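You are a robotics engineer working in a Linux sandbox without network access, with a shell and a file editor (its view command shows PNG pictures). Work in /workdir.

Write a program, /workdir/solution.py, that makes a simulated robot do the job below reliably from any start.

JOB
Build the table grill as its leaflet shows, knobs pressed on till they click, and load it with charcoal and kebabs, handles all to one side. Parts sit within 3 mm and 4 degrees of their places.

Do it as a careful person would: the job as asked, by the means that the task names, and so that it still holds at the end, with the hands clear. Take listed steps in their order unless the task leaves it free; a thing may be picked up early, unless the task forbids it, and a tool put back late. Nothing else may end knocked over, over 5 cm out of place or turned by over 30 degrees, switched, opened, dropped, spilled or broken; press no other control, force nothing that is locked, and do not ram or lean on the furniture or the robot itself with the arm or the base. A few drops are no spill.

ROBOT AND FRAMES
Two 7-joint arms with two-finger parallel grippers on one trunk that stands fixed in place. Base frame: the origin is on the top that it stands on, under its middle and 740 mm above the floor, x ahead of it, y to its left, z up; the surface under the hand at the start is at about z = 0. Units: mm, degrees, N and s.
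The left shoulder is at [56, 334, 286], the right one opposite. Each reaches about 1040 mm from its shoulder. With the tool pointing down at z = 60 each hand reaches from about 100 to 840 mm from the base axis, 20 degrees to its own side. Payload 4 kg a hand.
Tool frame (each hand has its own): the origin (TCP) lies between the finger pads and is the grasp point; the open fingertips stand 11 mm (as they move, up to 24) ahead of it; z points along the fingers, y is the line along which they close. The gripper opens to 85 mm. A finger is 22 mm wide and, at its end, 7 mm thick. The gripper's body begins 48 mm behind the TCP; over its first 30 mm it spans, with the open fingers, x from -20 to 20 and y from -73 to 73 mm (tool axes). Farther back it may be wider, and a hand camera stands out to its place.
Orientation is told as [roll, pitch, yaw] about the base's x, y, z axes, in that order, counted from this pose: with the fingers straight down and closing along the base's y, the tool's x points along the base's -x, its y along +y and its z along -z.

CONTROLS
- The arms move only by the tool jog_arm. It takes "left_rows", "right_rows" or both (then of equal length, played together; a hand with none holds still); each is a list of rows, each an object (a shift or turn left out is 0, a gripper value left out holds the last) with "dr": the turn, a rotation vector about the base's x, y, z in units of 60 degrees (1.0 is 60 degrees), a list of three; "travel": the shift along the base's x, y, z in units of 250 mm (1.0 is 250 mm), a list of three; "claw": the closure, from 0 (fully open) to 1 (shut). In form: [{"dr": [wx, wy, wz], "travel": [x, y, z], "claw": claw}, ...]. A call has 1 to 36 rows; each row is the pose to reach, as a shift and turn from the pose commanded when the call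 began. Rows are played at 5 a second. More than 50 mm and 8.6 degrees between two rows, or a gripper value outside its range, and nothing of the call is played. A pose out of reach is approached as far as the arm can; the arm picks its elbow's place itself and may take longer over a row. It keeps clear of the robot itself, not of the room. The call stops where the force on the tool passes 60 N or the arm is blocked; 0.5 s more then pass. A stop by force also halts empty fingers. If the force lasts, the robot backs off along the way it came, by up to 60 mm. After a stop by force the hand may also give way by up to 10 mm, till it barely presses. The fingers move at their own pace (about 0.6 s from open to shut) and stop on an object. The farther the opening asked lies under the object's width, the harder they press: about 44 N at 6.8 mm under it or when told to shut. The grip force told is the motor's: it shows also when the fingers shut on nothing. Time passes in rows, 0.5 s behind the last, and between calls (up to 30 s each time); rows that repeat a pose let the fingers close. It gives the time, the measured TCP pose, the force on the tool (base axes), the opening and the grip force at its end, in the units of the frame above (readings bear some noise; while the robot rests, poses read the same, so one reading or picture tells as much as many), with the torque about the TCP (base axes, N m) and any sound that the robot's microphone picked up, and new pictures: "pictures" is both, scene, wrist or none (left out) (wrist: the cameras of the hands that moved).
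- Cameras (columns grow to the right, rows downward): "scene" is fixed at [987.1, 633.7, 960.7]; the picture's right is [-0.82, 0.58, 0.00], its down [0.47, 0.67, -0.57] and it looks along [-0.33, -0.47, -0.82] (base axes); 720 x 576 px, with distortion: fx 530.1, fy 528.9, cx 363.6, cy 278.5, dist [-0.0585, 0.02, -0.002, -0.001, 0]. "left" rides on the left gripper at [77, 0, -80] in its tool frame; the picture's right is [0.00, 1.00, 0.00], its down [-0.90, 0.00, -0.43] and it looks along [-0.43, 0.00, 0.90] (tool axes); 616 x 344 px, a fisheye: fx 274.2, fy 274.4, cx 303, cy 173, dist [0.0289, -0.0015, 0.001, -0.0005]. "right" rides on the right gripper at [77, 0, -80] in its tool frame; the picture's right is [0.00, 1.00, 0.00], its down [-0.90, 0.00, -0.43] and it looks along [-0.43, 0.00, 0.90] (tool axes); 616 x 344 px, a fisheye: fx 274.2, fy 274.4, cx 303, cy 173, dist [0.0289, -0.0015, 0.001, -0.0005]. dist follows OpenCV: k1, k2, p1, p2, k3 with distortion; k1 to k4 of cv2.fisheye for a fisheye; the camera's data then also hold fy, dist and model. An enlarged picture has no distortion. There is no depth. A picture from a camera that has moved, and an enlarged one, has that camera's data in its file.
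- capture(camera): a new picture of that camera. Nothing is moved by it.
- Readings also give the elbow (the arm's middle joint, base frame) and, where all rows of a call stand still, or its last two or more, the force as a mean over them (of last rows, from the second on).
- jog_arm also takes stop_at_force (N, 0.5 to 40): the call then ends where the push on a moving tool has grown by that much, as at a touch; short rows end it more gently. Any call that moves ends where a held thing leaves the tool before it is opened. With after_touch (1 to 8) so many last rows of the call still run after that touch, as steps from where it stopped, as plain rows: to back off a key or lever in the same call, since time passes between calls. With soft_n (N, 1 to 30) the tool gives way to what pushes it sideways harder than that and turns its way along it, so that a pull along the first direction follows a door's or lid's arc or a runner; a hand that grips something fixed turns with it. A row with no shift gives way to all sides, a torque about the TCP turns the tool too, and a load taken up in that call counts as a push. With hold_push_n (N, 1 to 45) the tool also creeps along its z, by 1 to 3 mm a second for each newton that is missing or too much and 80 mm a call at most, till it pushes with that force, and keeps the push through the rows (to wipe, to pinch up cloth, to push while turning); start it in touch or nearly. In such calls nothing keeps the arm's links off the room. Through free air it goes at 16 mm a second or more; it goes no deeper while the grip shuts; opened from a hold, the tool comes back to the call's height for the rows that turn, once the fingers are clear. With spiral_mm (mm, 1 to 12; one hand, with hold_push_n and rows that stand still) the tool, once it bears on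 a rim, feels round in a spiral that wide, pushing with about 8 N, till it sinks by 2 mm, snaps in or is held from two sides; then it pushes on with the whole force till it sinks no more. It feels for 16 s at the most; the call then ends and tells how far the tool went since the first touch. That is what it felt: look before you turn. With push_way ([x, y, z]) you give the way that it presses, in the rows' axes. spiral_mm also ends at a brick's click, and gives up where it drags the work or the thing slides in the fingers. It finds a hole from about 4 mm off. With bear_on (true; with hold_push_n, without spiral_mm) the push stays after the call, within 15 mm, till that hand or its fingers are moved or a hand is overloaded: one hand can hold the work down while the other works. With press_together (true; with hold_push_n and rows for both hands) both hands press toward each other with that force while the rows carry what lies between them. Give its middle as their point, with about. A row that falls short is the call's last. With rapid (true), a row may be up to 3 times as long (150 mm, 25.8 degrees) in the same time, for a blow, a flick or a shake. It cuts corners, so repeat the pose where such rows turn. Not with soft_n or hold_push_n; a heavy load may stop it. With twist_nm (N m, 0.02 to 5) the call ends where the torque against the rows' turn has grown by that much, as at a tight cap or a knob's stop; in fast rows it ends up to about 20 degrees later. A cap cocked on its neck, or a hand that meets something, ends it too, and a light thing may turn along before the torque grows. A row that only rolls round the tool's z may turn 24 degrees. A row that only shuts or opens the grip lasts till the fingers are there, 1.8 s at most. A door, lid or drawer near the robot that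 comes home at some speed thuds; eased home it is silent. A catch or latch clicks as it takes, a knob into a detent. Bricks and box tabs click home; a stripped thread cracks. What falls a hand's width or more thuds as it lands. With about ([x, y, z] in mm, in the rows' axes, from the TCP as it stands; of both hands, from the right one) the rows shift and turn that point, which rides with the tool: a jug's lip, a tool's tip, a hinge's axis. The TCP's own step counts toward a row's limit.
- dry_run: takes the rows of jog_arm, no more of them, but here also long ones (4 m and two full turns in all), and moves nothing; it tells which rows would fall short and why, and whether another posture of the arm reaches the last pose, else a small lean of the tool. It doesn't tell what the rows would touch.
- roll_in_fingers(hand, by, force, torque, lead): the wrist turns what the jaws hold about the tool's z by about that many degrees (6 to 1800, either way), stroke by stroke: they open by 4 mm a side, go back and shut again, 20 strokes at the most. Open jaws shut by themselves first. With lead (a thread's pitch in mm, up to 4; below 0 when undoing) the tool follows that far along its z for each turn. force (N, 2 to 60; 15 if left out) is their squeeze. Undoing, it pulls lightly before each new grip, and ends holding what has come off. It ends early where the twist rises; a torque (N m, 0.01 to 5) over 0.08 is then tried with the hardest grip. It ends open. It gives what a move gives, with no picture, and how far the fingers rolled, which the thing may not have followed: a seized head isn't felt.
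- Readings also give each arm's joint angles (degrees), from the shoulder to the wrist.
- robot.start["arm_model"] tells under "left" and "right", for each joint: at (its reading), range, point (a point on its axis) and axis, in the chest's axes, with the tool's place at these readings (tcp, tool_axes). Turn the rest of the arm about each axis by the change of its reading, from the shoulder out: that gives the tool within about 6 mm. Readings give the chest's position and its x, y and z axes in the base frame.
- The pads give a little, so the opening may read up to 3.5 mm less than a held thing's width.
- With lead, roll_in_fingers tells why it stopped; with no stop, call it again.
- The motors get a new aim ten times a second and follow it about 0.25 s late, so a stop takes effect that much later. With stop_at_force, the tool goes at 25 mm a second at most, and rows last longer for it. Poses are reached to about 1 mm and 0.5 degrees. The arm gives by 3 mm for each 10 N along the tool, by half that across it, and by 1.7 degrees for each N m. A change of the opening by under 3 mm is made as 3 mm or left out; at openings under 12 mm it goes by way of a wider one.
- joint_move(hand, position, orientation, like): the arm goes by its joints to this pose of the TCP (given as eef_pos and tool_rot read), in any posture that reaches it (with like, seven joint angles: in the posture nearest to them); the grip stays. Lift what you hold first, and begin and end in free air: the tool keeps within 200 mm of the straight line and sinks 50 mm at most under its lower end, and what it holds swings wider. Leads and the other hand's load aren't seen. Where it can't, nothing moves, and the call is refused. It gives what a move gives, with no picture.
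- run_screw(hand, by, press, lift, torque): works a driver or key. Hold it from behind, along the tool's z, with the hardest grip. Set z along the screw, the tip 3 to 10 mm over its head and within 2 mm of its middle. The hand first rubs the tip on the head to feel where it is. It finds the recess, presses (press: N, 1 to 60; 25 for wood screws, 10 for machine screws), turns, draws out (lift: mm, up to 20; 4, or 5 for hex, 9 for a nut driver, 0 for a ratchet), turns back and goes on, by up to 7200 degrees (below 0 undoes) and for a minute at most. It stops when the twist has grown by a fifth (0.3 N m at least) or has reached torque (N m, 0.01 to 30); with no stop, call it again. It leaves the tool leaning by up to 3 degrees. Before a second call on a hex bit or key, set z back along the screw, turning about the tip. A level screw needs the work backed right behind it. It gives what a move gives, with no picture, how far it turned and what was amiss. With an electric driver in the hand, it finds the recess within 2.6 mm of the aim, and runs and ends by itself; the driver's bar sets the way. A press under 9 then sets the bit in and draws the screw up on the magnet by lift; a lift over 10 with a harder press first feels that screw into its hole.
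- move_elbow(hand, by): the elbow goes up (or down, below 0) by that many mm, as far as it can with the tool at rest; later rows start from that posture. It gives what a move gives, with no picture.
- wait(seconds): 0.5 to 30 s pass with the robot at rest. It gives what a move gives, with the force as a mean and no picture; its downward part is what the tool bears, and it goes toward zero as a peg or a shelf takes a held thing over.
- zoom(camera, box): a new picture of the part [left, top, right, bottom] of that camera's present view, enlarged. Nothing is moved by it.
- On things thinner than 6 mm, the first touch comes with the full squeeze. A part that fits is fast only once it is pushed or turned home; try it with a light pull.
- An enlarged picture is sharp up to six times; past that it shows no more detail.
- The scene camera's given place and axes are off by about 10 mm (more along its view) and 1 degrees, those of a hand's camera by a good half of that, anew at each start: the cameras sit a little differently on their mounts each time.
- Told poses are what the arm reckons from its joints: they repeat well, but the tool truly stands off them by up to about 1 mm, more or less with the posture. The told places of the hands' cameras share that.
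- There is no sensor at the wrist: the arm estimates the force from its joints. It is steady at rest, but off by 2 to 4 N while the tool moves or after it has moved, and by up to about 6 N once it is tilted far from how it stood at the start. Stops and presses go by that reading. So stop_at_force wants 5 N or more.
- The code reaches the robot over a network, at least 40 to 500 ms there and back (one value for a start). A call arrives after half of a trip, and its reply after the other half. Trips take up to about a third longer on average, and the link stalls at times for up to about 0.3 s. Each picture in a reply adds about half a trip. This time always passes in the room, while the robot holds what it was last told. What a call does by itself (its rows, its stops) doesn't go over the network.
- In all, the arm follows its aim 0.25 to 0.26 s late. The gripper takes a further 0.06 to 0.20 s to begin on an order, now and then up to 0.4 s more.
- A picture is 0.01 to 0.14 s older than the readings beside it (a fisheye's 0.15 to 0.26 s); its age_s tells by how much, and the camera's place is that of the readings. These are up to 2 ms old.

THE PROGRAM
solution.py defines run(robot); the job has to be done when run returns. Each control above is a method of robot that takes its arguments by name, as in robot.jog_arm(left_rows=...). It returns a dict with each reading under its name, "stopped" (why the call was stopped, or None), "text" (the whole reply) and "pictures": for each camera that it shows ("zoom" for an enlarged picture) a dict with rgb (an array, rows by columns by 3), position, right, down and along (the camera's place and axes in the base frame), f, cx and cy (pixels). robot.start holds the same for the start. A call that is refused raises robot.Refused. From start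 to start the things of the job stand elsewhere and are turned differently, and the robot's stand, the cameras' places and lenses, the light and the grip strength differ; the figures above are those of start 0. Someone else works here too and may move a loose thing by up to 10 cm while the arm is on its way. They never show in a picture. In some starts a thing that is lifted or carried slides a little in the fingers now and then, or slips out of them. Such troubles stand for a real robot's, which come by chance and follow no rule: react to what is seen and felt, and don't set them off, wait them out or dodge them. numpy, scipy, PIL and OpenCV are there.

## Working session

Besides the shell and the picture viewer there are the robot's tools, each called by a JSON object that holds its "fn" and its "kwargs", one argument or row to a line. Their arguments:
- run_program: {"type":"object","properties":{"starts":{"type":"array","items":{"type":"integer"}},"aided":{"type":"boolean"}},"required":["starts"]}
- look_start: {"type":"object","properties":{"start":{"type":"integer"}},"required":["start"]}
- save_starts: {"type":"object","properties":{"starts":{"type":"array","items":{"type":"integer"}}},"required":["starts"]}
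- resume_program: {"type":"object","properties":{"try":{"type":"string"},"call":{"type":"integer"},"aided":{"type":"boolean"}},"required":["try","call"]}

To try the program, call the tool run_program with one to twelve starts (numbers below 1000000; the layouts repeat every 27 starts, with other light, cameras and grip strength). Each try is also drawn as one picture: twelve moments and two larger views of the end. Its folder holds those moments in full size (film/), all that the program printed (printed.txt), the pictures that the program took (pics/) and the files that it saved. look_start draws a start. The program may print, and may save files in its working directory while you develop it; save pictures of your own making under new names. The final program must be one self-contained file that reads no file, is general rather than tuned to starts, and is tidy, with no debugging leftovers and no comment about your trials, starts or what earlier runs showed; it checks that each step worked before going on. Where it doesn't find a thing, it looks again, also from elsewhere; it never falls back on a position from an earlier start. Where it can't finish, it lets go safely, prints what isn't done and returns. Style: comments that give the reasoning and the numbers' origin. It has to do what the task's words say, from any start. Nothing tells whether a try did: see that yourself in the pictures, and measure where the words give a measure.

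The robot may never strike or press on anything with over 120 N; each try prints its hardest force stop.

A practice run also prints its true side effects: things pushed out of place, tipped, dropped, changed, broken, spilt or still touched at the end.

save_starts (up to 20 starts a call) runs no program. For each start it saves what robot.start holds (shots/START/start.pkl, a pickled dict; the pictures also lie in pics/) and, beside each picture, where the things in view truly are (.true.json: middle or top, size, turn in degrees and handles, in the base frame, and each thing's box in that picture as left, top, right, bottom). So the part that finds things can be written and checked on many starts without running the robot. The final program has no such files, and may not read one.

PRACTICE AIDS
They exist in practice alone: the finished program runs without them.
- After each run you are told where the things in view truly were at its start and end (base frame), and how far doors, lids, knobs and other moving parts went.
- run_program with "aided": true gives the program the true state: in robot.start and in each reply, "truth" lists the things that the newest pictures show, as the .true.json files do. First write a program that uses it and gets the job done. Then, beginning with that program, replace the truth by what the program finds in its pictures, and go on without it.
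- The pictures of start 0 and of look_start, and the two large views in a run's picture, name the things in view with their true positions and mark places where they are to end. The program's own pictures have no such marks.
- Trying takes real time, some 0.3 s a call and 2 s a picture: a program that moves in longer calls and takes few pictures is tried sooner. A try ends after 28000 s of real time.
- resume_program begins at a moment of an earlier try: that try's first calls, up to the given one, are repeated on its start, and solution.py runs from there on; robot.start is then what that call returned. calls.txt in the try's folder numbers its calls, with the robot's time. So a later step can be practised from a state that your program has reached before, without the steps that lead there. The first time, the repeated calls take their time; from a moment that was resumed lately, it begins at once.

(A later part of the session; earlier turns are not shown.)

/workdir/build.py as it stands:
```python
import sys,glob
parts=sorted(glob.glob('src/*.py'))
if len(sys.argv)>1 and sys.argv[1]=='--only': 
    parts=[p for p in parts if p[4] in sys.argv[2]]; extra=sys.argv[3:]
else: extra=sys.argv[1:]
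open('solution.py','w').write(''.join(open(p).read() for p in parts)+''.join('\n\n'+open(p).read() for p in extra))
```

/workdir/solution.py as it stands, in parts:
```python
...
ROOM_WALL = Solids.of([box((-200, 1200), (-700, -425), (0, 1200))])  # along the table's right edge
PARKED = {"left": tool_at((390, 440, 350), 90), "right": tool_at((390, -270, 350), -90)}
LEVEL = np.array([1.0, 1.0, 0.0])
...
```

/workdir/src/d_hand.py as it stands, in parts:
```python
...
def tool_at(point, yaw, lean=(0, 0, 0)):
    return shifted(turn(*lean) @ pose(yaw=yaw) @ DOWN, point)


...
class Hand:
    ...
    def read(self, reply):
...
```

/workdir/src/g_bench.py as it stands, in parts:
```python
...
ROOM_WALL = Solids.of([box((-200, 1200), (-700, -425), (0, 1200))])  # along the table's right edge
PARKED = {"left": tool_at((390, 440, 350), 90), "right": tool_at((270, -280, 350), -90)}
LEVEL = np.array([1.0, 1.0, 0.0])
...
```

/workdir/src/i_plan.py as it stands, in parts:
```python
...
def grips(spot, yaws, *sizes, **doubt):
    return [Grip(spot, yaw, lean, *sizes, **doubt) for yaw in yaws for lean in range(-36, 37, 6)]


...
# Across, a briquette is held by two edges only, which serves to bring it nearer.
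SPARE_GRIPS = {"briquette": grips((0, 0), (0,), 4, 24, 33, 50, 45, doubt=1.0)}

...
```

View /workdir/shots/7/pics/000_scene.png

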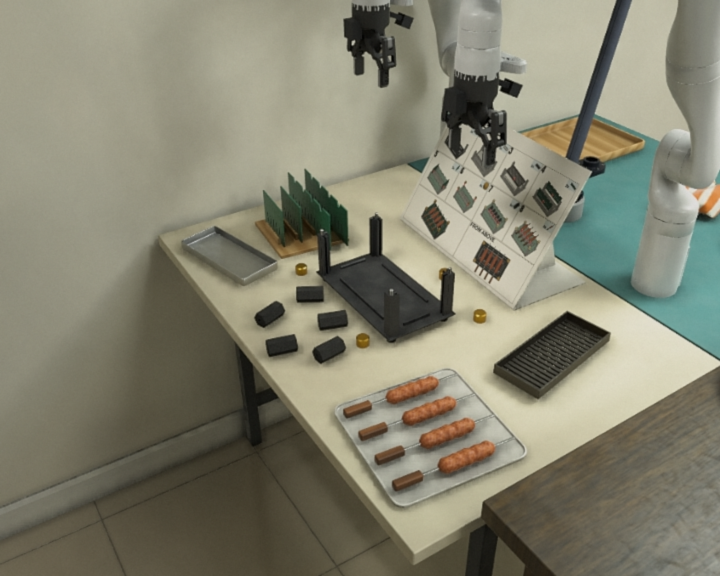

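```bash
cd /workdir && python - <<'E'
p='src/i_plan.py';s=open(p).read()
s=s.replace('''SPARE_GRIPS = {"briquette": grips((0, 0), (0,), 4, 24, 33, 50, 45, doubt=1.0)}''','''SPARE_GRIPS = {"briquette": [grip for x in (0, -13, 13)
                             for grip in grips((x, 0), (0,), 4, 24, 33, 50, 45, doubt=1 + abs(x) / 10)]}''')
open(p,'w').write(s)
p='src/g_bench.py';s=open(p).read()
s=s.replace('"right": tool_at((270, -280, 350), -90)','"right": tool_at((390, -270, 350), -90)')
open(p,'w').write(s)
E
(OMP_NUM_THREADS=1 python t27.py $(seq 0 2 26) > /tmp/a.txt 2>&1 &) ; OMP_NUM_THREADS=1 python t27.py $(seq 1 2 26) > /tmp/b.txt 2>&1; sleep 15; cat /tmp/a.txt /tmp/b.txt | paste - - | cut -c1-300
```

```text
0 29s  | pa r1.7 | gr l1.1 | lo l0.6 r0.7 | sh r1.3 r0.3 | kn | br r3.0 l3.0 l2.2 (l3.1) l1.5 (l3.5) l1.5 | ke l2.5 l2.7 l1.3 l1.8 	      {'ey': -331, 'sw': 1, 'fault': 0}
2 25s  | pa r2.7 | gr l1.1 | lo r1.3 r0.3 | sh r1.0 r0.3 | kn | br r2.0 l2.1 l1.7 l2.2 (l3.2) l1.5 | ke l2.5 l2.5 l1.4 l1.5 	      {'ey': -339, 'sw': 3, 'fault': 0}
4 50s  | pa r1.7 | gr l1.1 | lo r1.2 r0.3 | sh l1.7 r0.7 | kn | br l3.1 l2.4 (l3.0) l1.5 (l3.3) l1.5 (l3.4) l1.5 | ke l2.3 l2.4 l1.2 l1.4 	      {'ey': -339, 'sw': 3, 'fault': 0}
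6 22s  | pa r3.7 | gr l1.1 | lo r1.3 r0.4 | sh r1.4 r0.3 | kn | br r2.6 r2.4 l2.6 (l3.3) l1.5 (l3.4) l1.5 | ke l2.7 l2.8 l1.5 l1.7 	      {'ey': -335, 'sw': 1, 'fault': 0}
8 36s  | pa r1.7 | gr l1.1 | lo l0.8 r0.7 | sh l0.9 l0.5 | kn l1.2 l1.3 l1.6 r1.9 | br l2.4 l2.1 l2.6 r2.6 (l4.0) l1.5 | ke l2.2 l2.2 l1.4 l1.5 	      {'ey': -337, 'sw': 2, 'fault': 0}
10 20s  | pa r1.7 | gr l1.1 | lo r1.1 r0.3 | sh r1.1 r0.3 | kn | br r2.5 l2.7 l1.9 l5.3 (l3.1) l1.5 | ke l2.4 l2.5 l1.3 l1.4 	      {'ey': -364, 'sw': 2, 'fault': 0}
12 20s  | pa r1.8 | gr l1.1 | lo l1.1 r0.8 | sh r1.8 r0.3 | kn | br r2.3 l2.4 l1.6 r4.6 (l4.5) l1.6 | ke l2.4 l2.4 l1.2 l1.4 	      {'ey': -368, 'sw': 3, 'fault': 0, 'tight': [('l', 'long wall', 6, [514.0, -207.0, 103.0], [628.0, 105.0, 225.0], 225)]}
14 44s  | pa r1.7 | gr l1.1 | lo r1.2 r0.3 | sh r1.4 r0.3 | kn | br l3.3 r4.7 (l4.1) l1.5 (l3.4) l1.5 (l3.7) l1.5 | ke l2.6 l2.7 l1.4 l1.6 	      {'ey': -340, 'sw': 7, 'fault': 33}
16 32s  | pa r1.7 | gr l1.1 | lo r1.2 r0.4 | sh r1.3 r0.3 | kn | br l2.0 l4.8 (l3.2) l1.5 (l3.6) l1.5 (l3.8) l1.5 | ke l2.8 l3.0 l1.5 l1.8 	      {'ey': -342, 'sw': 2, 'fault': 0}
18 14s  | pa r1.7 | gr l1.1 | lo r1.3 r0.4 | sh r1.4 r0.3 | kn | br l2.1 l2.0 l2.2 r4.0 l4.3 | ke l2.5 l2.6 l1.4 l1.6 	      {'ey': -357, 'sw': 1, 'fault': 0}
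20 24s  | pa r3.3 | gr l1.1 | lo l0.9 r0.7 | sh r1.4 r0.3 | kn | br r2.1 l2.3 r3.0 l3.4 (l3.6) l1.5 | ke l2.4 l2.4 l1.2 l1.5 	      {'ey': -363, 'sw': 7, 'fault': 74}
22 42s  | pa r1.9 | gr l1.1 | lo l2.0 r0.8 | sh r2.0 r0.3 | kn l1.4 l1.3 r1.5 l2.7 | br l1.8 l1.9 l3.9 (l3.6) l1.5 (l4.8) l1.5 | ke l4.2 l4.5 l1.9 l2.2 	      {'ey': -331, 'sw': 2, 'fault': 0}
24 83s  | pa r2.8 | gr l1.1 | lo r0.9 r0.3 | sh r1.1 r0.3 | kn r1.3 r1.1 l1.3 l1.1 | br l1.5 l1.6 r2.0 (r3.2) r1.5 (r3.8) r1.5 | ke l2.3 l2.0 l1.2 l1.5 	      {'ey': -352, 'sw': 1, 'fault': 0}
26 43s  | pa r1.9 | gr l1.1 | lo l0.9 r0.8 | sh r0.9 r0.3 | kn r1.3 r0.9 r0.9 r1.3 | br l2.5 l1.5 r2.8 r4.0 (l3.9) l2.1 | ke l2.0 l2.1 l1.2 l1.5 	      {'ey': -336, 'sw': 1, 'fault': 0, 'tight': [('r', 'pan', 5, [716.0, -303.0, 31.0], [472.0, 66.0, 163.0], 463)]}
1 29s  | pa r1.7 | gr l1.1 | lo r1.5 r0.4 | sh r1.5 r0.3 | kn | br l2.2 l2.1 r3.3 (r3.6) r1.8 (l4.0) l1.5 | ke l2.5 l2.5 l1.4 l1.4 	      {'ey': -363, 'sw': 2, 'fault': 0}
3 40s  | pa r1.8 | gr l1.1 | lo l0.8 r0.7 | sh r1.4 r0.3 | kn l1.4 l1.0 l1.1 l1.4 | br l1.5 l1.8 r3.1 l3.6 l4.0 | ke l2.5 l2.5 l1.4 l1.4 	      {'ey': -356, 'sw': 1, 'fault': 0}
5 30s  | pa r1.7 | gr l1.1 | lo r1.4 r0.4 | sh l1.4 r0.7 | kn | br l2.1 r2.8 l3.1 (l3.0) l1.5 (l4.4) l1.5 | ke l2.2 l2.0 l1.2 l1.3 	      {'ey': -340, 'sw': 3, 'fault': 0}
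7 66s  | pa r1.9 | gr l1.1 | lo r1.3 r0.3 | sh r1.3 r0.3 | kn l1.4 l1.2 r1.8 l3.2 | br l2.1 (l3.2) l1.5 (l3.3) l1.5 (l3.6) l1.5 (r6.7) l2.0 | ke l2.5 l2.4 l1.2 l1.8 	      {'ey': -366, 'sw': 4, 'fault': 36}
9 18s  | pa r1.8 | gr l1.1 | lo l1.3 r0.8 | sh r2.3 r0.3 | kn | br l2.2 l2.8 l3.8 r3.9 (l4.0) l1.5 | ke l2.5 l2.5 l1.4 l1.5 	      {'ey': -364, 'sw': 1, 'fault': 0}
11 32s  | pa r3.5 | gr l1.1 | lo l1.2 r0.7 | sh r1.9 r0.3 | kn | br r2.2 l2.2 l3.0 (l3.6) l1.5 (l3.6) l1.6 | ke l2.4 l2.4 l1.2 l1.4 	      {'ey': -343, 'sw': 4, 'fault': 5}
13 55s  | pa r1.7 | gr l1.1 | lo r1.3 r0.4 | sh r1.0 r0.3 | kn r1.3 r1.2 l1.4 l1.4 | br l2.3 l2.9 r5.1 (r3.9) r1.8 (l4.0) l1.5 | ke l1.9 l1.9 l1.4 l1.4 	      {'ey': -361, 'sw': 3, 'fault': 0}
15 32s  | pa r1.7 | gr l1.1 | lo r1.3 r0.4 | sh r1.4 r0.3 | kn l1.4 l1.2 l1.4 r5.1 | br l2.1 l1.8 l2.1 l2.9 l4.3 | ke l2.5 l2.5 l1.2 l1.7 	      {'ey': -335, 'sw': 2, 'fault': 0}
17 39s  | pa r3.0 | gr l1.1 | lo l0.8 r0.7 | sh r1.5 r0.3 | kn | br l2.1 l3.2 (l3.4) l1.5 (l3.9) l1.5 (l4.1) l1.5 | ke l2.5 l2.5 l1.4 l1.4 	      {'ey': -352, 'sw': 3, 'fault': 83}
19 50s  | pa r2.6 | gr l1.1 | lo r0.8 r0.3 | sh r1.4 r0.3 | kn r1.2 r0.9 r1.2 r1.3 | br r1.6 l1.9 l3.0 l3.1 (l3.1) l1.5 | ke l2.1 l2.2 l1.2 l1.5 	      {'ey': -336, 'sw': 1, 'fault': 0}
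21 20s  | pa r1.7 | gr l1.1 | lo r1.1 r0.3 | sh r0.9 r0.3 | kn | br l2.2 l2.4 r2.7 l4.2 (l3.1) l1.5 | ke l2.5 l2.5 l1.4 l1.4 	      {'ey': -368, 'sw': 4, 'fault': 23}
23 44s  | pa r1.7 | gr l1.1 | lo r1.0 r0.4 | sh r1.5 r0.3 | kn l1.3 l0.9 l1.4 l2.1 | br r3.2 l3.0 r3.3 (l3.6) l1.5 (l4.1) l1.5 | ke l2.6 l2.6 l1.4 l1.6 	      {'ey': -334}
25 19s  | pa r5.0 | gr l1.1 | lo l0.8 r0.8 | sh r1.3 r0.3 | kn | br l2.1 l2.0 l2.8 r4.0 (l4.0) l1.5 | ke l2.5 l2.6 l1.4 l1.5 	      {'ey': -372, 'sw': 1, 'fault': 0}
```

```bash
cd /workdir && python build.py dev/log.py dev/trace.py
```

```text
(no output)
```

{"fn": "run_program", "kwargs": {
  "starts": [0,1],
  "aided": true
}}

```text
start 0: the program ran to its end; ended at 1176 s after 588 calls; force stops 0; side effects: sigri coal is still touched; picture: runs/015_start0/film.png
truly, at the start (base frame, mm): black grill frame middle [524.0, 100.0, 60.0], turned 94.0 degrees; steel ash pan middle [761.0, -270.0, 10.0], turned 88.0 degrees; iron coal grate middle [460.0, 417.0, 13.0], turned 78.0 degrees; long grill wall middle [547.0, -181.0, 55.0], turned 106.0 degrees; short grill wall middle [628.0, -158.0, 55.0], turned 106.0 degrees; long grill wall middle [507.0, -192.0, 55.0], turned 106.0 degrees; short grill wall middle [588.0, -170.0, 55.0], turned 106.0 degrees; charcoal briquette middle [805.0, -66.0, 14.0], turned -49.0 degrees; charcoal briquette middle [724.0, -65.0, 14.0], turned -52.0 degrees; charcoal briquette middle [781.0, 94.0, 14.0], turned -36.0 degrees; charcoal briquette middle [662.0, 40.0, 14.0], turned -80.0 degrees; charcoal briquette middle [800.0, 182.0, 14.0], turned -27.0 degrees; seekh kebab middle [699.0, 337.0, 16.0], turned 86.0 degrees; seekh kebab middle [702.0, 393.0,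 16.0], turned 86.0 degrees; seekh kebab middle [706.0, 449.0, 16.0], turned 86.0 degrees; seekh kebab middle [710.0, 505.0, 16.0], turned 86.0 degrees
truly, at the end (base frame, mm): black grill frame middle [524.0, 100.0, 60.0], turned 94.0 degrees; steel ash pan middle [525.0, 99.0, 28.0], turned 94.0 degrees; iron coal grate middle [524.0, 99.0, 45.0], turned 95.0 degrees; long grill wall middle [588.0, 104.0, 63.0], turned 94.0 degrees; short grill wall middle [515.0, 224.0, 63.0], turned -176.0 degrees; long grill wall middle [459.0, 95.0, 63.0], turned -86.0 degrees; short grill wall middle [533.0, -25.0, 63.0], turned -176.0 degrees; charcoal briquette middle [391.0, 439.0, 331.0], turned -90.0 degrees; charcoal briquette middle [522.0, 141.0, 56.0], turned -85.0 degrees; charcoal briquette middle [518.0, 183.0, 56.0], turned 94.0 degrees; charcoal briquette middle [539.0, 51.0, 56.0], turned 94.0 degrees; charcoal briquette middle [525.0, 99.0, 56.0], turned -86.0 degrees; seekh kebab middle [699.0, 337.0, 16.0], turned 86.0 degrees; seekh kebab middle [702.0, 393.0, 16.0], turned 86.0 degrees; seekh kebab middle [706.0, 449.0, 16.0], turned 86.0 degrees; seekh kebab middle [710.0, 505.0, 16.0], turned 86.0 degrees
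Trouble: a briquette doesn't go into its place
Trouble: a briquette doesn't go into its place
Trouble: a briquette doesn't go into its place
Trouble: a briquette doesn't go into its place
Trouble: a briquette doesn't go into its place
Trouble: a briquette doesn't go into its place
Not done: ['briquette', 'kebab']
real 1583 s, cpu 147 s, 588 calls

start 1: the program ran to its end; ended at 1267 s after 580 calls; force stops 0; side effects: sigri coal is still touched; picture: runs/015_start1/film.png
truly, at the start (base frame, mm): black grill frame middle [552.0, 88.0, 60.0], turned 91.0 degrees; steel ash pan middle [733.0, -227.0, 10.0], turned 116.0 degrees; iron coal grate middle [471.0, 393.0, 13.0], turned 100.0 degrees; long grill wall middle [463.0, -226.0, 55.0], turned 91.0 degrees; short grill wall middle [547.0, -224.0, 55.0], turned 91.0 degrees; long grill wall middle [421.0, -226.0, 55.0], turned 91.0 degrees; short grill wall middle [505.0, -225.0, 55.0], turned 91.0 degrees; charcoal briquette middle [784.0, -59.0, 14.0], turned 8.0 degrees; charcoal briquette middle [742.0, 17.0, 14.0], turned 88.0 degrees; charcoal briquette middle [782.0, 97.0, 14.0], turned 76.0 degrees; charcoal briquette middle [691.0, 168.0, 14.0], turned -146.0 degrees; charcoal briquette middle [765.0, 185.0, 14.0], turned 161.0 degrees; seekh kebab middle [704.0, 285.0, 16.0], turned 92.0 degrees; seekh kebab middle [701.0, 341.0, 16.0], turned 92.0 degrees; seekh kebab middle [699.0, 397.0, 16.0], turned 92.0 degrees; seekh kebab middle [697.0, 453.0, 16.0], turned 92.0 degrees
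truly, at the end (base frame, mm): black grill frame middle [552.0, 88.0, 60.0], turned 91.0 degrees; steel ash pan middle [553.0, 89.0, 28.0], turned 91.0 degrees; iron coal grate middle [553.0, 88.0, 45.0], turned 91.0 degrees; long grill wall middle [487.0, 86.0, 63.0], turned -89.0 degrees; short grill wall middle [554.0, -37.0, 63.0], turned -179.0 degrees; long grill wall middle [618.0, 89.0, 63.0], turned 91.0 degrees; short grill wall middle [550.0, 213.0, 63.0], turned 1.0 degrees; charcoal briquette middle [550.0, 88.0, 56.0], turned 91.0 degrees; charcoal briquette middle [388.0, -268.0, 330.0], turned -90.0 degrees; charcoal briquette middle [782.0, 97.0, 14.0], turned 76.0 degrees; charcoal briquette middle [567.0, 144.0, 56.0], turned -88.0 degrees; charcoal briquette middle [553.0, 176.0, 56.0], turned -88.0 degrees; seekh kebab middle [704.0, 285.0, 16.0], turned 92.0 degrees; seekh kebab middle [701.0, 341.0, 16.0], turned 92.0 degrees; seekh kebab middle [699.0, 397.0, 16.0], turned 92.0 degrees; seekh kebab middle [697.0, 453.0, 16.0], turned 92.0 degrees
Trouble: a briquette doesn't go into its place
Trouble: a briquette doesn't go into its place
Trouble: a briquette doesn't go into its place
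Trouble: a briquette doesn't go into its place
Trouble: a briquette doesn't go into its place
Trouble: a briquette doesn't go into its place
Not done: ['briquette', 'kebab']
real 1625 s, cpu 137 s, 580 calls
```

```bash
cd /workdir && cut -c1-200 runs/015_start0/dev.log | sed -n '/PICK knob/,$p' | grep -v "locate\|picked\|play . {}\|find" | sed 's/stop=stopped in row/STOP/; s/ (.* hand): the force on the tool changed by as mu.*  err/ err/' | head -130
```

```text
139 PICK knob left [698.0 148.1 0.0 | 120.0 0.0] lean 6 w 25 cpu 50
143    play l [9.0]   err [-0.0 -0.4 0.3] F [-0.7 1.0 0.7] M [-0.6 -2.0 0.7] gap 42.1
145    to [125.0 -65.0 109.0 | -30.0 0.0]
148    measure in hand [-1.7 0.2 0.3 0.1 1.6 0.0] F [-1.1 0.7 -0.7] frame [0.7 1.6 0.1 -0.1] 1.00/40 0.86/56 1.00/16 0.87/372 
150    play l [9.0]   err [0.6 0.2 3.2] F [-1.5 0.2 4.7] M [-2.0 -1.6 0.3] gap 25.0
155    play l [9.0] STOP 1 err [0.5 0.3 9.6] F [-0.9 -1.0 1.7] M [2.3 -0.7 0.4] gap 0.0
156    play l [35, [0, 0, -1]]  snap err [-0.3 0.1 -1.6] F [-12.4 2.2 36.0] M [6.5 1.6 -0.9] gap 0.0
159    measure SEATED [-0.0 0.1 0.4 0.0 0.2 0.0] frame [-0.3 0.1 0.0 -0.0] 1.00/40 0.80/49 1.00/40 0.89/383 
159 PICK knob left [705.4 97.8 0.0 | 120.0 0.0] lean 6 w 25 cpu 57
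162    play l [9.0]   err [0.6 -0.0 0.4] F [-1.1 0.7 1.7] M [-1.0 -1.2 0.8] gap 42.5
164    to [-125.0 65.0 109.0 | 120.0 0.0]
167    measure in hand [-0.3 0.0 -0.5 0.0 1.1 0.0] F [-1.4 0.8 -0.4] frame [-1.6 -0.0 0.1 0.0] 1.00/25 0.91/65 0.96/26 0.91/416 
169    play l [9.0]   err [0.2 -0.3 3.0] F [-2.2 2.3 6.8] M [-1.7 -1.6 -0.6] gap 23.0
174    play l [9.0] STOP 1 err [0.5 -0.7 9.3] F [-0.7 1.1 0.9] M [0.4 0.0 0.0] gap 0.0
175    play l [35, [0, 0, -1]]  snap err [-0.2 0.2 -1.7] F [-6.5 6.9 34.5] M [0.5 4.8 -0.9] gap 0.0
178    measure SEATED [-0.3 0.0 0.9 -0.1 0.3 -0.0] frame [-0.2 0.2 0.1 0.0] 1.00/32 0.86/59 1.00/42 0.91/403 
178 PICK knob left [750.7 261.0 0.0 | 120.0 0.0] lean 12 w 25 cpu 62
181    play l [9.0]   err [-0.2 -0.9 -0.5] F [-2.0 -0.1 -1.1] M [0.1 -1.5 1.8] gap 41.7
183    to [-125.0 -65.0 109.0 | -30.0 0.0]
186    measure in hand [-0.9 -0.1 -0.7 0.1 1.5 -0.0] F [-0.8 0.2 -0.6] frame [1.2 -0.7 -0.6 0.0] 1.00/28 0.95/84 1.00/13 0.89/379 
188    play l [9.0]   err [0.8 -0.3 4.6] F [-3.1 2.0 7.4] M [0.3 -1.7 0.2] gap 23.0
193    play l [9.0] STOP 1 err [1.0 -0.5 10.7] F [-1.6 0.8 1.6] M [0.5 -1.9 1.9] gap 0.0
194    play l [35, [0, 0, -1]]  snap err [-0.1 0.0 -1.6] F [-9.4 8.0 34.2] M [1.9 -0.1 3.0] gap 0.0
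197    measure SEATED [0.4 0.1 1.1 -0.0 0.7 -0.0] frame [-0.2 -1.1 0.2 0.0] 1.00/30 0.75/93 1.00/40 0.89/323 
197 PICK knob left [399.9 128.4 0.0 | 150.0 0.0] lean 12 w 25 cpu 65
200    play l [9.0]   err [-0.2 -0.4 -0.4] F [-1.8 -0.5 0.8] M [0.7 -3.9 0.2] gap 41.7
202    to [125.0 65.0 109.0 | 30.0 0.0]
205    measure in hand [-0.6 0.1 -0.3 0.0 1.4 0.0] F [-0.2 1.4 0.8] frame [0.3 1.5 0.3 -0.0] 1.00/26 0.91/65 1.00/2 0.90/333 
207    play l [9.0] STOP 2 err [0.3 -0.1 3.7] F [-1.5 -0.6 2.5] M [1.8 -1.6 0.6] gap 23.0
212    play l [9.0] STOP 1 err [0.7 0.2 9.8] F [-2.6 0.6 1.1] M [0.5 -2.6 0.9] gap 0.0
213    play l [35, [0, 0, -1]]  snap err [-0.5 0.1 -1.2] F [-10.6 3.0 33.9] M [3.7 0.0 1.6] gap 0.0
216    measure SEATED [-0.1 -0.1 0.8 -0.3 -0.1 -0.0] frame [-0.3 0.1 -0.2 0.0] 1.00/31 0.92/61 1.00/40 0.90/327 
216 PICK briquette left [800.2 181.0 0.0 | 62.4 0.0] lean 12 w 54 cpu 67
219    play l [9.0]   err [0.3 -0.2 -0.6] F [-1.0 1.4 0.4] M [-1.1 -0.2 -1.0] gap 72.5
221    to [0.0 0.0 42.0 | -90.0 0.0]
222       ~ charcoal briquette [523.0 100.0 153.0 -86.0 0.0]
224    measure in hand [-0.5 0.1 -1.6 -0.2 -0.1 -0.2] F [-0.3 1.6 0.9] frame [-0.5 -0.5 0.4 -0.0] 0.91/75 0.82/11 0.06/31 0.00/33 0.95/44 0.89/313 0.99/169 1.00/56 1.00/65 0.97/34 
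225       ~ charcoal briquette [524.0 99.0 147.0 -86.0 0.0]
226       ~ charcoal briquette [524.0 99.0 56.0 -86.0 0.0]
226    play l [9.0]   err [0.8 -0.1 3.4] F [-2.6 1.3 5.7] M [-1.7 1.9 0.5] gap 53.8
230    measure SEATED [0.9 -0.1 1.2 0.2 0.3 0.3] frame [0.3 0.3 -0.2 -0.0] 0.98/102 0.03/32 0.00/31 0.92/102 0.89/339 0.97/169 1.00/47 1.00/66 0.97/34 
230 PICK briquette left [781.9 93.3 0.0 | 53.1 0.0] lean 18 w 54 cpu 69
233    play l [9.0]   err [-0.1 -0.3 -0.2] F [-1.2 -0.3 1.9] M [1.6 0.4 -0.2] gap 72.9
235    to [84.0 0.0 42.0 | 90.0 0.0]
236       ~ charcoal briquette [518.0 183.0 155.0 94.0 1.0]
238    measure in hand [0.2 0.1 -0.1 0.1 0.3 0.0] F [1.3 0.7 -1.1] frame [-0.3 0.2 -0.5 -0.0] 0.85/102 0.86/213 0.21/28 0.61/28 1.00/98 1.00/81 0.89/349 0.96/169 1.00/50 1.00/66 0.97/34 
239       ~ charcoal briquette [518.0 183.0 148.0 94.0 0.0]
240       ~ charcoal briquette [518.0 183.0 56.0 94.0 0.0]
240    play l [9.0]   err [0.1 0.1 2.2] F [-2.3 1.7 6.6] M [-1.7 0.2 0.8] gap 53.8
244    measure SEATED [0.3 0.0 0.2 0.3 -0.5 0.1] frame [0.2 -0.2 -0.4 0.0] 0.84/102 0.81/156 0.00/17 0.00/17 1.00/85 0.85/81 0.90/347 0.97/169 0.96/28 1.00/66 1.00/34 
244 PICK briquette left [724.9 -65.0 0.0 | 38.4 0.0] lean 18 w 54 cpu 71
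247    play l [9.0]   err [-0.4 0.2 0.1] F [-2.9 0.3 1.8] M [1.3 -1.9 2.2] gap 72.9
249    to [42.0 0.0 42.0 | -90.0 0.0]
250       ~ charcoal briquette [520.0 140.0 152.0 -86.0 0.0]
252    measure in hand [-0.2 0.1 0.4 0.2 -0.4 0.1] F [-2.2 -0.1 0.6] frame [0.3 -0.1 0.0 0.0] 0.96/102 0.85/20 0.04/25 0.00/27 0.95/44 0.89/336 0.96/169 0.99/68 1.00/66 1.00/34 
253       ~ charcoal briquette [520.0 141.0 147.0 -86.0 1.0]
254       ~ charcoal briquette [521.0 141.0 56.0 -86.0 0.0]
254    play l [9.0] STOP 4 err [0.7 0.0 3.3] F [-2.6 1.1 2.0] M [0.2 -3.2 2.2] gap 53.8
258    measure SEATED [0.9 -0.1 1.6 0.0 0.1 0.4] frame [-0.6 0.2 0.1 0.0] 0.96/102 0.00/0 0.00/28 0.00/29 0.94/102 0.87/347 0.96/169 1.00/49 1.00/66 1.00/34 
258 PICK briquette left [663.6 39.9 0.0 | -170.7 0.0] lean 0 w 33 cpu 86
261    play l [9.0]   err [-0.1 0.7 -0.4] F [-1.3 1.2 1.2] M [-0.1 -2.8 1.4] gap 49.5
263    aside [459.8 416.8 0.0 | 180.0 0.0]
264       ~ charcoal briquette [461.0 417.0 74.0 -90.0 0.0]
265       ~ charcoal briquette [461.0 417.0 14.0 -90.0 0.0]
265    play l [9.0]   err [0.2 0.4 0.9] F [-0.4 1.4 2.6] M [-3.1 -1.5 1.5] gap 32.8
267 PICK briquette left [459.8 416.8 0.0 | 180.0 0.0] lean 0 w 54 cpu 86
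270    play l [9.0]   err [0.3 0.4 0.4] F [-0.7 2.4 -0.3] M [-2.8 0.8 1.4] gap 72.2
272    to [-42.0 0.0 42.0 | -90.0 0.0]
273       ~ charcoal briquette [526.0 56.0 152.0 94.0 0.0]
275    measure in hand [0.1 -0.1 0.4 -0.4 -0.3 0.1] F [-2.5 1.5 -0.7] frame [0.7 -0.4 0.9 0.0] 0.99/102 1.00/17 0.31/55 0.41/54 0.95/58 0.88/288 0.95/170 1.00/78 1.00/66 1.00/15 
276       ~ charcoal briquette [527.0 57.0 148.0 94.0 0.0]
277       ~ charcoal briquette [527.0 57.0 56.0 94.0 0.0]
277    play l [9.0]   err [0.1 0.0 2.5] F [-1.1 0.4 3.4] M [0.7 -1.2 0.9] gap 53.8
281    measure SEATED [1.4 0.2 2.3 -0.2 -0.0 -0.0] frame [-0.5 1.2 -0.9 -0.0] 0.87/86 1.00/49 0.00/38 0.98/102 0.89/308 0.98/171 1.00/71 1.00/64 1.00/11 
281 PICK briquette left [805.2 -66.2 0.0 | 40.9 0.0] lean 36 w 54 cpu 98
284    play l [9.0]   err [0.0 -0.2 -0.0] F [-2.5 0.5 0.1] M [1.5 -2.3 1.9] gap 72.9
286    aside [697.9 148.5 0.0 | 0.0 0.0]
287       ~ charcoal briquette [698.0 148.0 75.0 -90.0 1.0]
288       ~ charcoal briquette [698.0 148.0 14.0 -90.0 0.0]
288    play l [9.0]   err [0.1 -0.4 0.8] F [-2.4 0.1 2.8] M [1.0 -2.5 4.1] gap 53.8
290 PICK briquette left [697.9 148.5 0.0 | 0.0 0.0] lean 0 w 54 cpu 99
293    play l [9.0]   err [0.2 0.0 0.1] F [0.0 0.8 0.0] M [-0.2 -1.6 0.9] gap 72.9
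295    to [-42.0 0.0 42.0 | -90.0 0.0]
296       ~ charcoal briquette [526.0 57.0 152.0 -86.0 0.0]
298    measure in hand [0.0 0.1 -0.7 0.2 0.0 -0.1] F [-1.2 0.7 0.1] frame [0.5 -1.3 1.4 -0.0] 0.95/102 1.00/15 0.31/55 0.45/55 0.97/58 0.88/286 0.99/170 1.00/79 1.00/66 1.00/15 
299       ~ charcoal briquette [527.0 58.0 148.0 -86.0 0.0]
300       ~ charcoal briquette [526.0 57.0 85.0 -86.0 0.0]
300    play l [9.0] STOP 3 err [-0.1 -0.2 30.8] F [-1.4 2.5 1.1] M [-4.2 -2.5 0.9] gap 53.8
303    measure in hand [0.2 0.1 -0.3 -0.0 0.0 0.1] F [-0.4 1.1 -0.1] frame [-0.1 0.0 0.0 0.0] 0.95/92 1.00/15 0.32/56 0.40/55 0.97/58 0.87/295 0.98/170 1.00/78 1.00/66 1.00/14 
305    play l [9.0] STOP 3 err [-0.5 0.3 31.2] F [-2.1 1.3 1.4] M [0.3 -2.7 2.3] gap 53.8
308    measure in hand [-0.1 0.1 0.3 -0.2 -0.0 -0.2] F [-1.3 1.5 0.3] frame [0.1 0.1 0.1 0.0] 0.96/98 0.93/14 0.32/56 0.44/55 0.96/57 0.87/287 0.96/170 1.00/79 1.00/66 1.00/14 
310    play l [9.0] STOP 3 err [0.1 -0.1 30.6] F [-0.7 1.2 1.4] M [-1.0 -0.1 0.8] gap 53.8
313    measure in hand [-0.1 0.1 -0.4 -0.1 0.0 -0.1] F [-1.1 1.9 -0.1] frame [-0.2 -0.1 0.0 -0.0] 0.98/92 0.93/15 0.31/55 0.48/56 0.98/57 0.88/306 0.98/170 1.00/79 1.00/66 1.00/15 
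315    play l [9.0] STOP 3 err [0.3 0.4 31.2] F [-0.8 1.6 2.0] M [-1.9 -0.8 0.2] gap 53.8
318    measure in hand [0.2 0.2 0.1 -0.0 0.2 -0.1] F [-0.8 1.7 -0.8] frame [-0.0 -0.1 0.1 -0.0] 0.90/92 1.00/18 0.33/58 0.46/56 0.96/57 0.88/309 0.98/170 1.00/79 1.00/66 1.00/15 
320    play l [9.0] STOP 3 err [-0.4 -0.3 30.8] F [-0.7 1.9 0.5] M [-0.5 -1.3 0.9] gap 53.8
320 TROUBLE in seat a briquette doesn't go into its place 0.90/92 1.00/18 0.33/58 0.46/56 0.96/57 0.88/309 0.98/170 1.00/79 1.00/66 1.00/15 0.89
320    aside [698.2 148.7 0.0 | -0.2 0.0]
322    play l [9.0]   err [0.3 -0.2 1.6] F [-1.9 2.0 3.1] M [-3.5 -1.0 0.6] gap 53.8
343 PICK briquette left [699.2 147.2 0.0 | -0.8 0.0] lean 0 w 54 cpu 108
346    play l [9.0]   err [0.0 0.4 -0.4] F [-1.2 1.4 1.4] M [0.2 -1.2 -0.2] gap 72.5
348    to [-42.0 0.0 42.0 | -90.0 0.0]
351    measure in hand [0.8 -0.5 0.1 -0.0 0.1 0.0] F [-0.7 2.8 -0.4] frame [0.1 0.1 -0.4 0.0] 0.91/92 0.94/17 0.33/57 0.39/59 0.93/68 0.86/296 0.97/170 1.00/79 1.00/66 1.00/15 
353    play l [9.0] STOP 3 err [0.0 0.7 30.8] F [-1.3 0.7 2.6] M [0.0 -1.7 1.9] gap 53.8
356    measure in hand [-0.1 -0.2 -0.5 -0.1 -0.0 -0.0] F [-1.2 0.2 0.5] frame [0.1 -0.0 0.4 -0.0] 0.93/92 1.00/14 0.33/57 0.55/55 0.96/68 0.87/284 0.97/170 1.00/78 1.00/66 1.00/15 
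358    play l [9.0] STOP 3 err [0.5 0.1 30.9] F [-1.9 2.0 2.1] M [-1.5 -2.5 -0.4] gap 53.8
361    measure in hand [-0.0 0.2 -0.0 -0.3 -0.0 -0.2] F [-0.4 0.9 -1.9] frame [-0.4 0.2 -0.0 0.0] 0.90/92 1.00/14 0.33/57 0.45/56 0.97/68 0.87/308 0.97/170 1.00/78 1.00/66 1.00/15 
363    play l [9.0] STOP 3 err [-0.6 -0.1 31.0] F [-1.0 1.4 1.9] M [-1.8 -1.7 0.9] gap 53.8
366    measure in hand [0.1 -0.1 0.2 -0.1 0.1 -0.1] F [-0.7 1.5 -0.4] frame [0.1 -0.2 -0.1 -0.0] 0.93/92 1.00/16 0.34/58 0.46/56 0.94/68 0.88/307 0.99/170 1.00/78 1.00/66 1.00/15 
368       ~ charcoal briquette [530.0 56.0 56.0 94.0 0.0]
368    play l [9.0] STOP 3 err [0.6 0.5 31.0] F [-1.0 0.4 0.7] M [1.4 0.1 1.4] gap 53.8
371    measure in hand [0.2 -0.0 0.2 -0.1 0.0 0.0] F [-1.5 2.1 0.7] frame [-0.0 0.1 -0.2 -0.0] 0.91/92 0.94/16 0.34/58 0.66/59 0.93/68 0.87/307 0.98/170 1.00/79 1.00/66 1.00/16 
373    play l [9.0] STOP 3 err [-0.3 -0.5 31.1] F [-1.2 0.7 2.3] M [-0.4 0.2 0.6] gap 53.8
373 TROUBLE in seat a briquette doesn't go into its place 0.91/92 0.94/16 0.34/58 0.66/59 0.93/68 0.87/307 0.98/170 1.00/79 1.00/66 1.00/16 0.89
373    aside [699.3 149.1 0.0 | -0.4 0.0]
375    play l [9.0]   err [0.5 -0.1 1.6] F [-2.4 0.4 3.9] M [-0.1 -2.2 1.7] gap 53.8
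396 PICK briquette left [698.4 148.3 0.0 | -1.1 0.0] lean 0 w 54 cpu 117
399    play l [9.0]   err [-0.0 0.2 0.1] F [-1.5 1.8 1.0] M [-2.4 -2.9 1.6] gap 72.5
401    to [-42.0 0.0 42.0 | -90.0 0.0]
404    measure in hand [0.7 -0.1 -0.3 -0.1 -0.0 -0.0] F [-1.4 1.2 -0.5] frame [0.2 -0.2 0.2 0.0] 0.97/92 1.00/16 0.33/57 0.50/54 0.98/57 0.87/289 0.98/170 1.00/78 1.00/66 1.00/15 
406    play l [9.0] STOP 3 err [0.4 0.2 30.8] F [-2.6 1.1 3.0] M [-2.3 -3.7 1.0] gap 53.8
409    measure in hand [0.1 -0.0 -0.4 -0.2 -0.1 -0.0] F [-0.9 1.2 0.0] frame [-0.1 0.2 0.2 -0.0] 0.99/92 1.00/14 0.32/56 0.43/56 0.96/57 0.87/306 0.97/170 1.00/78 1.00/66 1.00/15 
411    play l [9.0] STOP 3 err [0.2 0.2 31.1] F [-1.9 2.0 1.5] M [-1.5 -1.5 0.2] gap 53.8
414    measure in hand [0.1 -0.1 0.7 -0.1 0.2 -0.1] F [-0.1 1.1 0.5] frame [-0.2 0.1 -0.3 0.0] 0.96/92 1.00/16 0.32/56 0.44/57 1.00/56 0.88/308 0.98/170 1.00/78 1.00/66 1.00/15 
416    play l [9.0] STOP 3 err [0.0 -0.6 30.6] F [-0.8 2.2 0.1] M [-3.2 0.7 0.3] gap 53.8
419    measure in hand [-0.2 -0.6 -0.0 0.0 -0.1 -0.1] F [-0.6 1.0 -0.8] frame [0.0 0.0 -0.0 0.0] 0.92/92 0.94/16 0.34/58 0.48/58 0.97/68 0.87/308 0.97/170 1.00/78 1.00/66 1.00/15 
421    play l [9.0] STOP 3 err [-0.3 0.6 31.0] F [-2.3 1.5 1.6] M [-1.9 -2.8 1.1] gap 53.8
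424    measure in hand [-0.0 -0.1 -0.2 -0.1 0.1 0.0] F [-0.8 -0.4 0.7] frame [0.0 -0.1 0.0 -0.0] 0.91/92 1.00/14 0.34/56 0.49/55 0.96/68 0.87/307 0.98/170 1.00/78 1.00/66 1.00/15 
426    play l [9.0] STOP 3 err [0.6 -0.0 30.9] F [-1.8 0.4 2.0] M [1.2 -3.8 0.3] gap 53.8
426 TROUBLE in seat a briquette doesn't go into its place 0.91/92 1.00/14 0.34/56 0.49/55 0.96/68 0.87/307 0.98/170 1.00/78 1.00/66 1.00/15 0.88
```

```bash
cd /workdir && python - <<'E'
import cv2,numpy as np
f=['runs/015_start0/fits/'+n for n in ('0224_held.jpg','0275_held.jpg','0281_seated.jpg')]
ims=[cv2.imread(x) for x in f]
W=max(i.shape[1] for i in ims)
cv2.imwrite('view/a.png',np.vstack([np.pad(i,((0,0),(0,W-i.shape[1]),(0,0))) for i in ims]))
E
cut -c1-200 runs/015_start1/dev.log | grep "SEATED\|TROUB\|snap\|LEANT\|swing" | head -30
```

```text
  2    swing right [165.9 -363.1 692.0] -> [145.9 -329.8 698.1] fault 141 -> 0 tool [0.1 0.1 0.3 -0.0 0.0 -0.1]
 66    measure SEATED [0.8 -0.5 0.5 -0.0 0.1 -0.1] frame [-0.2 0.2 0.4 -0.1] 1.00/103 0.87/184 1.00/136 0.91/685 
 81    measure SEATED [0.2 -0.1 0.3 -0.0 0.1 -0.3] frame [0.0 -0.2 0.2 0.0] 0.97/120 0.85/239 0.68/136 0.89/676 
 96    measure SEATED [-0.2 0.0 1.5 -0.1 0.2 0.1] frame [0.4 0.2 0.0 0.0] 1.00/166 0.86/270 0.98/152 0.88/447 
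110    measure SEATED [0.0 -0.4 1.0 -0.1 0.1 0.0] frame [0.3 0.0 0.1 -0.0] 0.99/191 0.79/251 0.98/111 0.89/489 
125    measure SEATED [-0.3 0.1 1.2 -0.2 -0.1 0.2] frame [0.2 0.0 0.1 -0.0] 1.00/92 0.85/188 0.99/77 0.87/393 
140    measure SEATED [0.5 0.6 0.8 0.3 -0.2 -0.1] frame [-0.1 0.1 0.0 0.0] 0.97/103 0.87/233 1.00/41 0.87/389 
157    play l [35, [0, 0, -1]]  snap err [0.4 -0.3 -1.5] F [-13.2 2.8 34.1] M [1.0 5.5 0.2] gap 0.0
160    measure SEATED [0.0 -0.1 0.5 -0.0 0.3 0.0] frame [-0.2 -0.2 -0.0 -0.0] 1.00/29 0.78/88 1.00/40 0.90/373 
176    play l [35, [0, 0, -1]]  snap err [0.0 -0.2 -1.2] F [-11.4 8.2 35.9] M [-0.9 5.6 -0.3] gap 0.0
179    measure SEATED [-0.1 -0.1 0.4 -0.1 0.3 -0.0] frame [-0.5 -0.0 -0.0 0.0] 1.00/27 0.79/87 1.00/39 0.89/396 
196    play r [35, [0, 0, -1]]  snap err [-0.2 0.0 -1.4] F [-9.2 -12.5 34.7] M [-6.7 3.5 1.9] gap 0.0
199    measure SEATED [-0.3 -0.1 0.9 -0.2 0.3 0.0] frame [-0.4 0.0 -0.3 -0.0] 1.00/28 0.75/96 1.00/37 0.88/312 
216    play l [35, [0, 0, -1]]  snap err [-0.5 0.1 -1.4] F [-8.8 9.4 35.2] M [-0.1 7.6 -0.3] gap 0.0
219    measure SEATED [-0.3 -0.0 0.8 -0.2 0.0 -0.0] frame [-0.4 0.1 -0.1 0.0] 1.00/40 0.93/106 1.00/40 0.88/346 
233    measure SEATED [-0.3 0.8 1.0 0.2 -0.5 -0.2] frame [0.0 0.1 -0.7 0.0] 0.97/102 0.88/68 0.05/20 0.05/22 1.00/60 0.91/54 0.89/338 1.00/24 0.98/168 1.00/66 1.00/34 
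247    measure SEATED [-1.7 -1.1 2.0 -0.1 0.0 0.1] frame [-0.6 1.5 -0.9 -0.0] 0.92/86 0.03/30 1.00/52 0.87/102 0.89/333 0.90/30 0.99/168 1.00/67 1.00/33 
262    measure SEATED [2.2 -0.1 1.3 0.0 -0.3 -0.2] frame [-0.2 -0.2 -0.9 -0.0] 0.65/102 1.00/30 1.00/46 0.92/102 0.85/280 0.97/58 0.99/167 1.00/66 1.00/12 
301 TROUBLE in seat a briquette doesn't go into its place 0.95/91 0.59/22 0.63/75 0.95/60 0.70/73 0.86/284 0.98/50 0.98/168 1.00/65 1.00/33 0.81
357 TROUBLE in seat a briquette doesn't go into its place 0.98/91 0.50/20 0.65/75 0.88/57 0.79/70 0.86/281 0.98/49 0.98/168 1.00/66 1.00/33 0.83
413 TROUBLE in seat a briquette doesn't go into its place 0.99/91 0.62/21 0.65/75 0.78/60 0.79/72 0.85/281 0.98/50 0.97/169 1.00/66 1.00/33 0.83
432    swing right [193.0 -305.9 683.8] -> [193.1 -226.0 671.1] fault 261 -> 0 tool [-0.6 -0.1 0.7 -0.1 0.2 0.1]
470 TROUBLE in seat a briquette doesn't go into its place 0.90/77 0.24/17 1.00/37 0.98/46 0.98/63 0.88/306 1.00/50 0.99/168 1.00/66 1.00/34 0.86
524 TROUBLE in seat a briquette doesn't go into its place 0.97/77 0.53/17 0.98/41 0.98/50 0.98/65 0.87/292 1.00/50 0.99/168 1.00/66 1.00/34 0.87
579 TROUBLE in seat a briquette doesn't go into its place 0.92/92 0.62/21 0.65/75 0.93/58 0.85/71 0.86/282 0.98/49 0.98/168 1.00/66 1.00/33 0.83
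```

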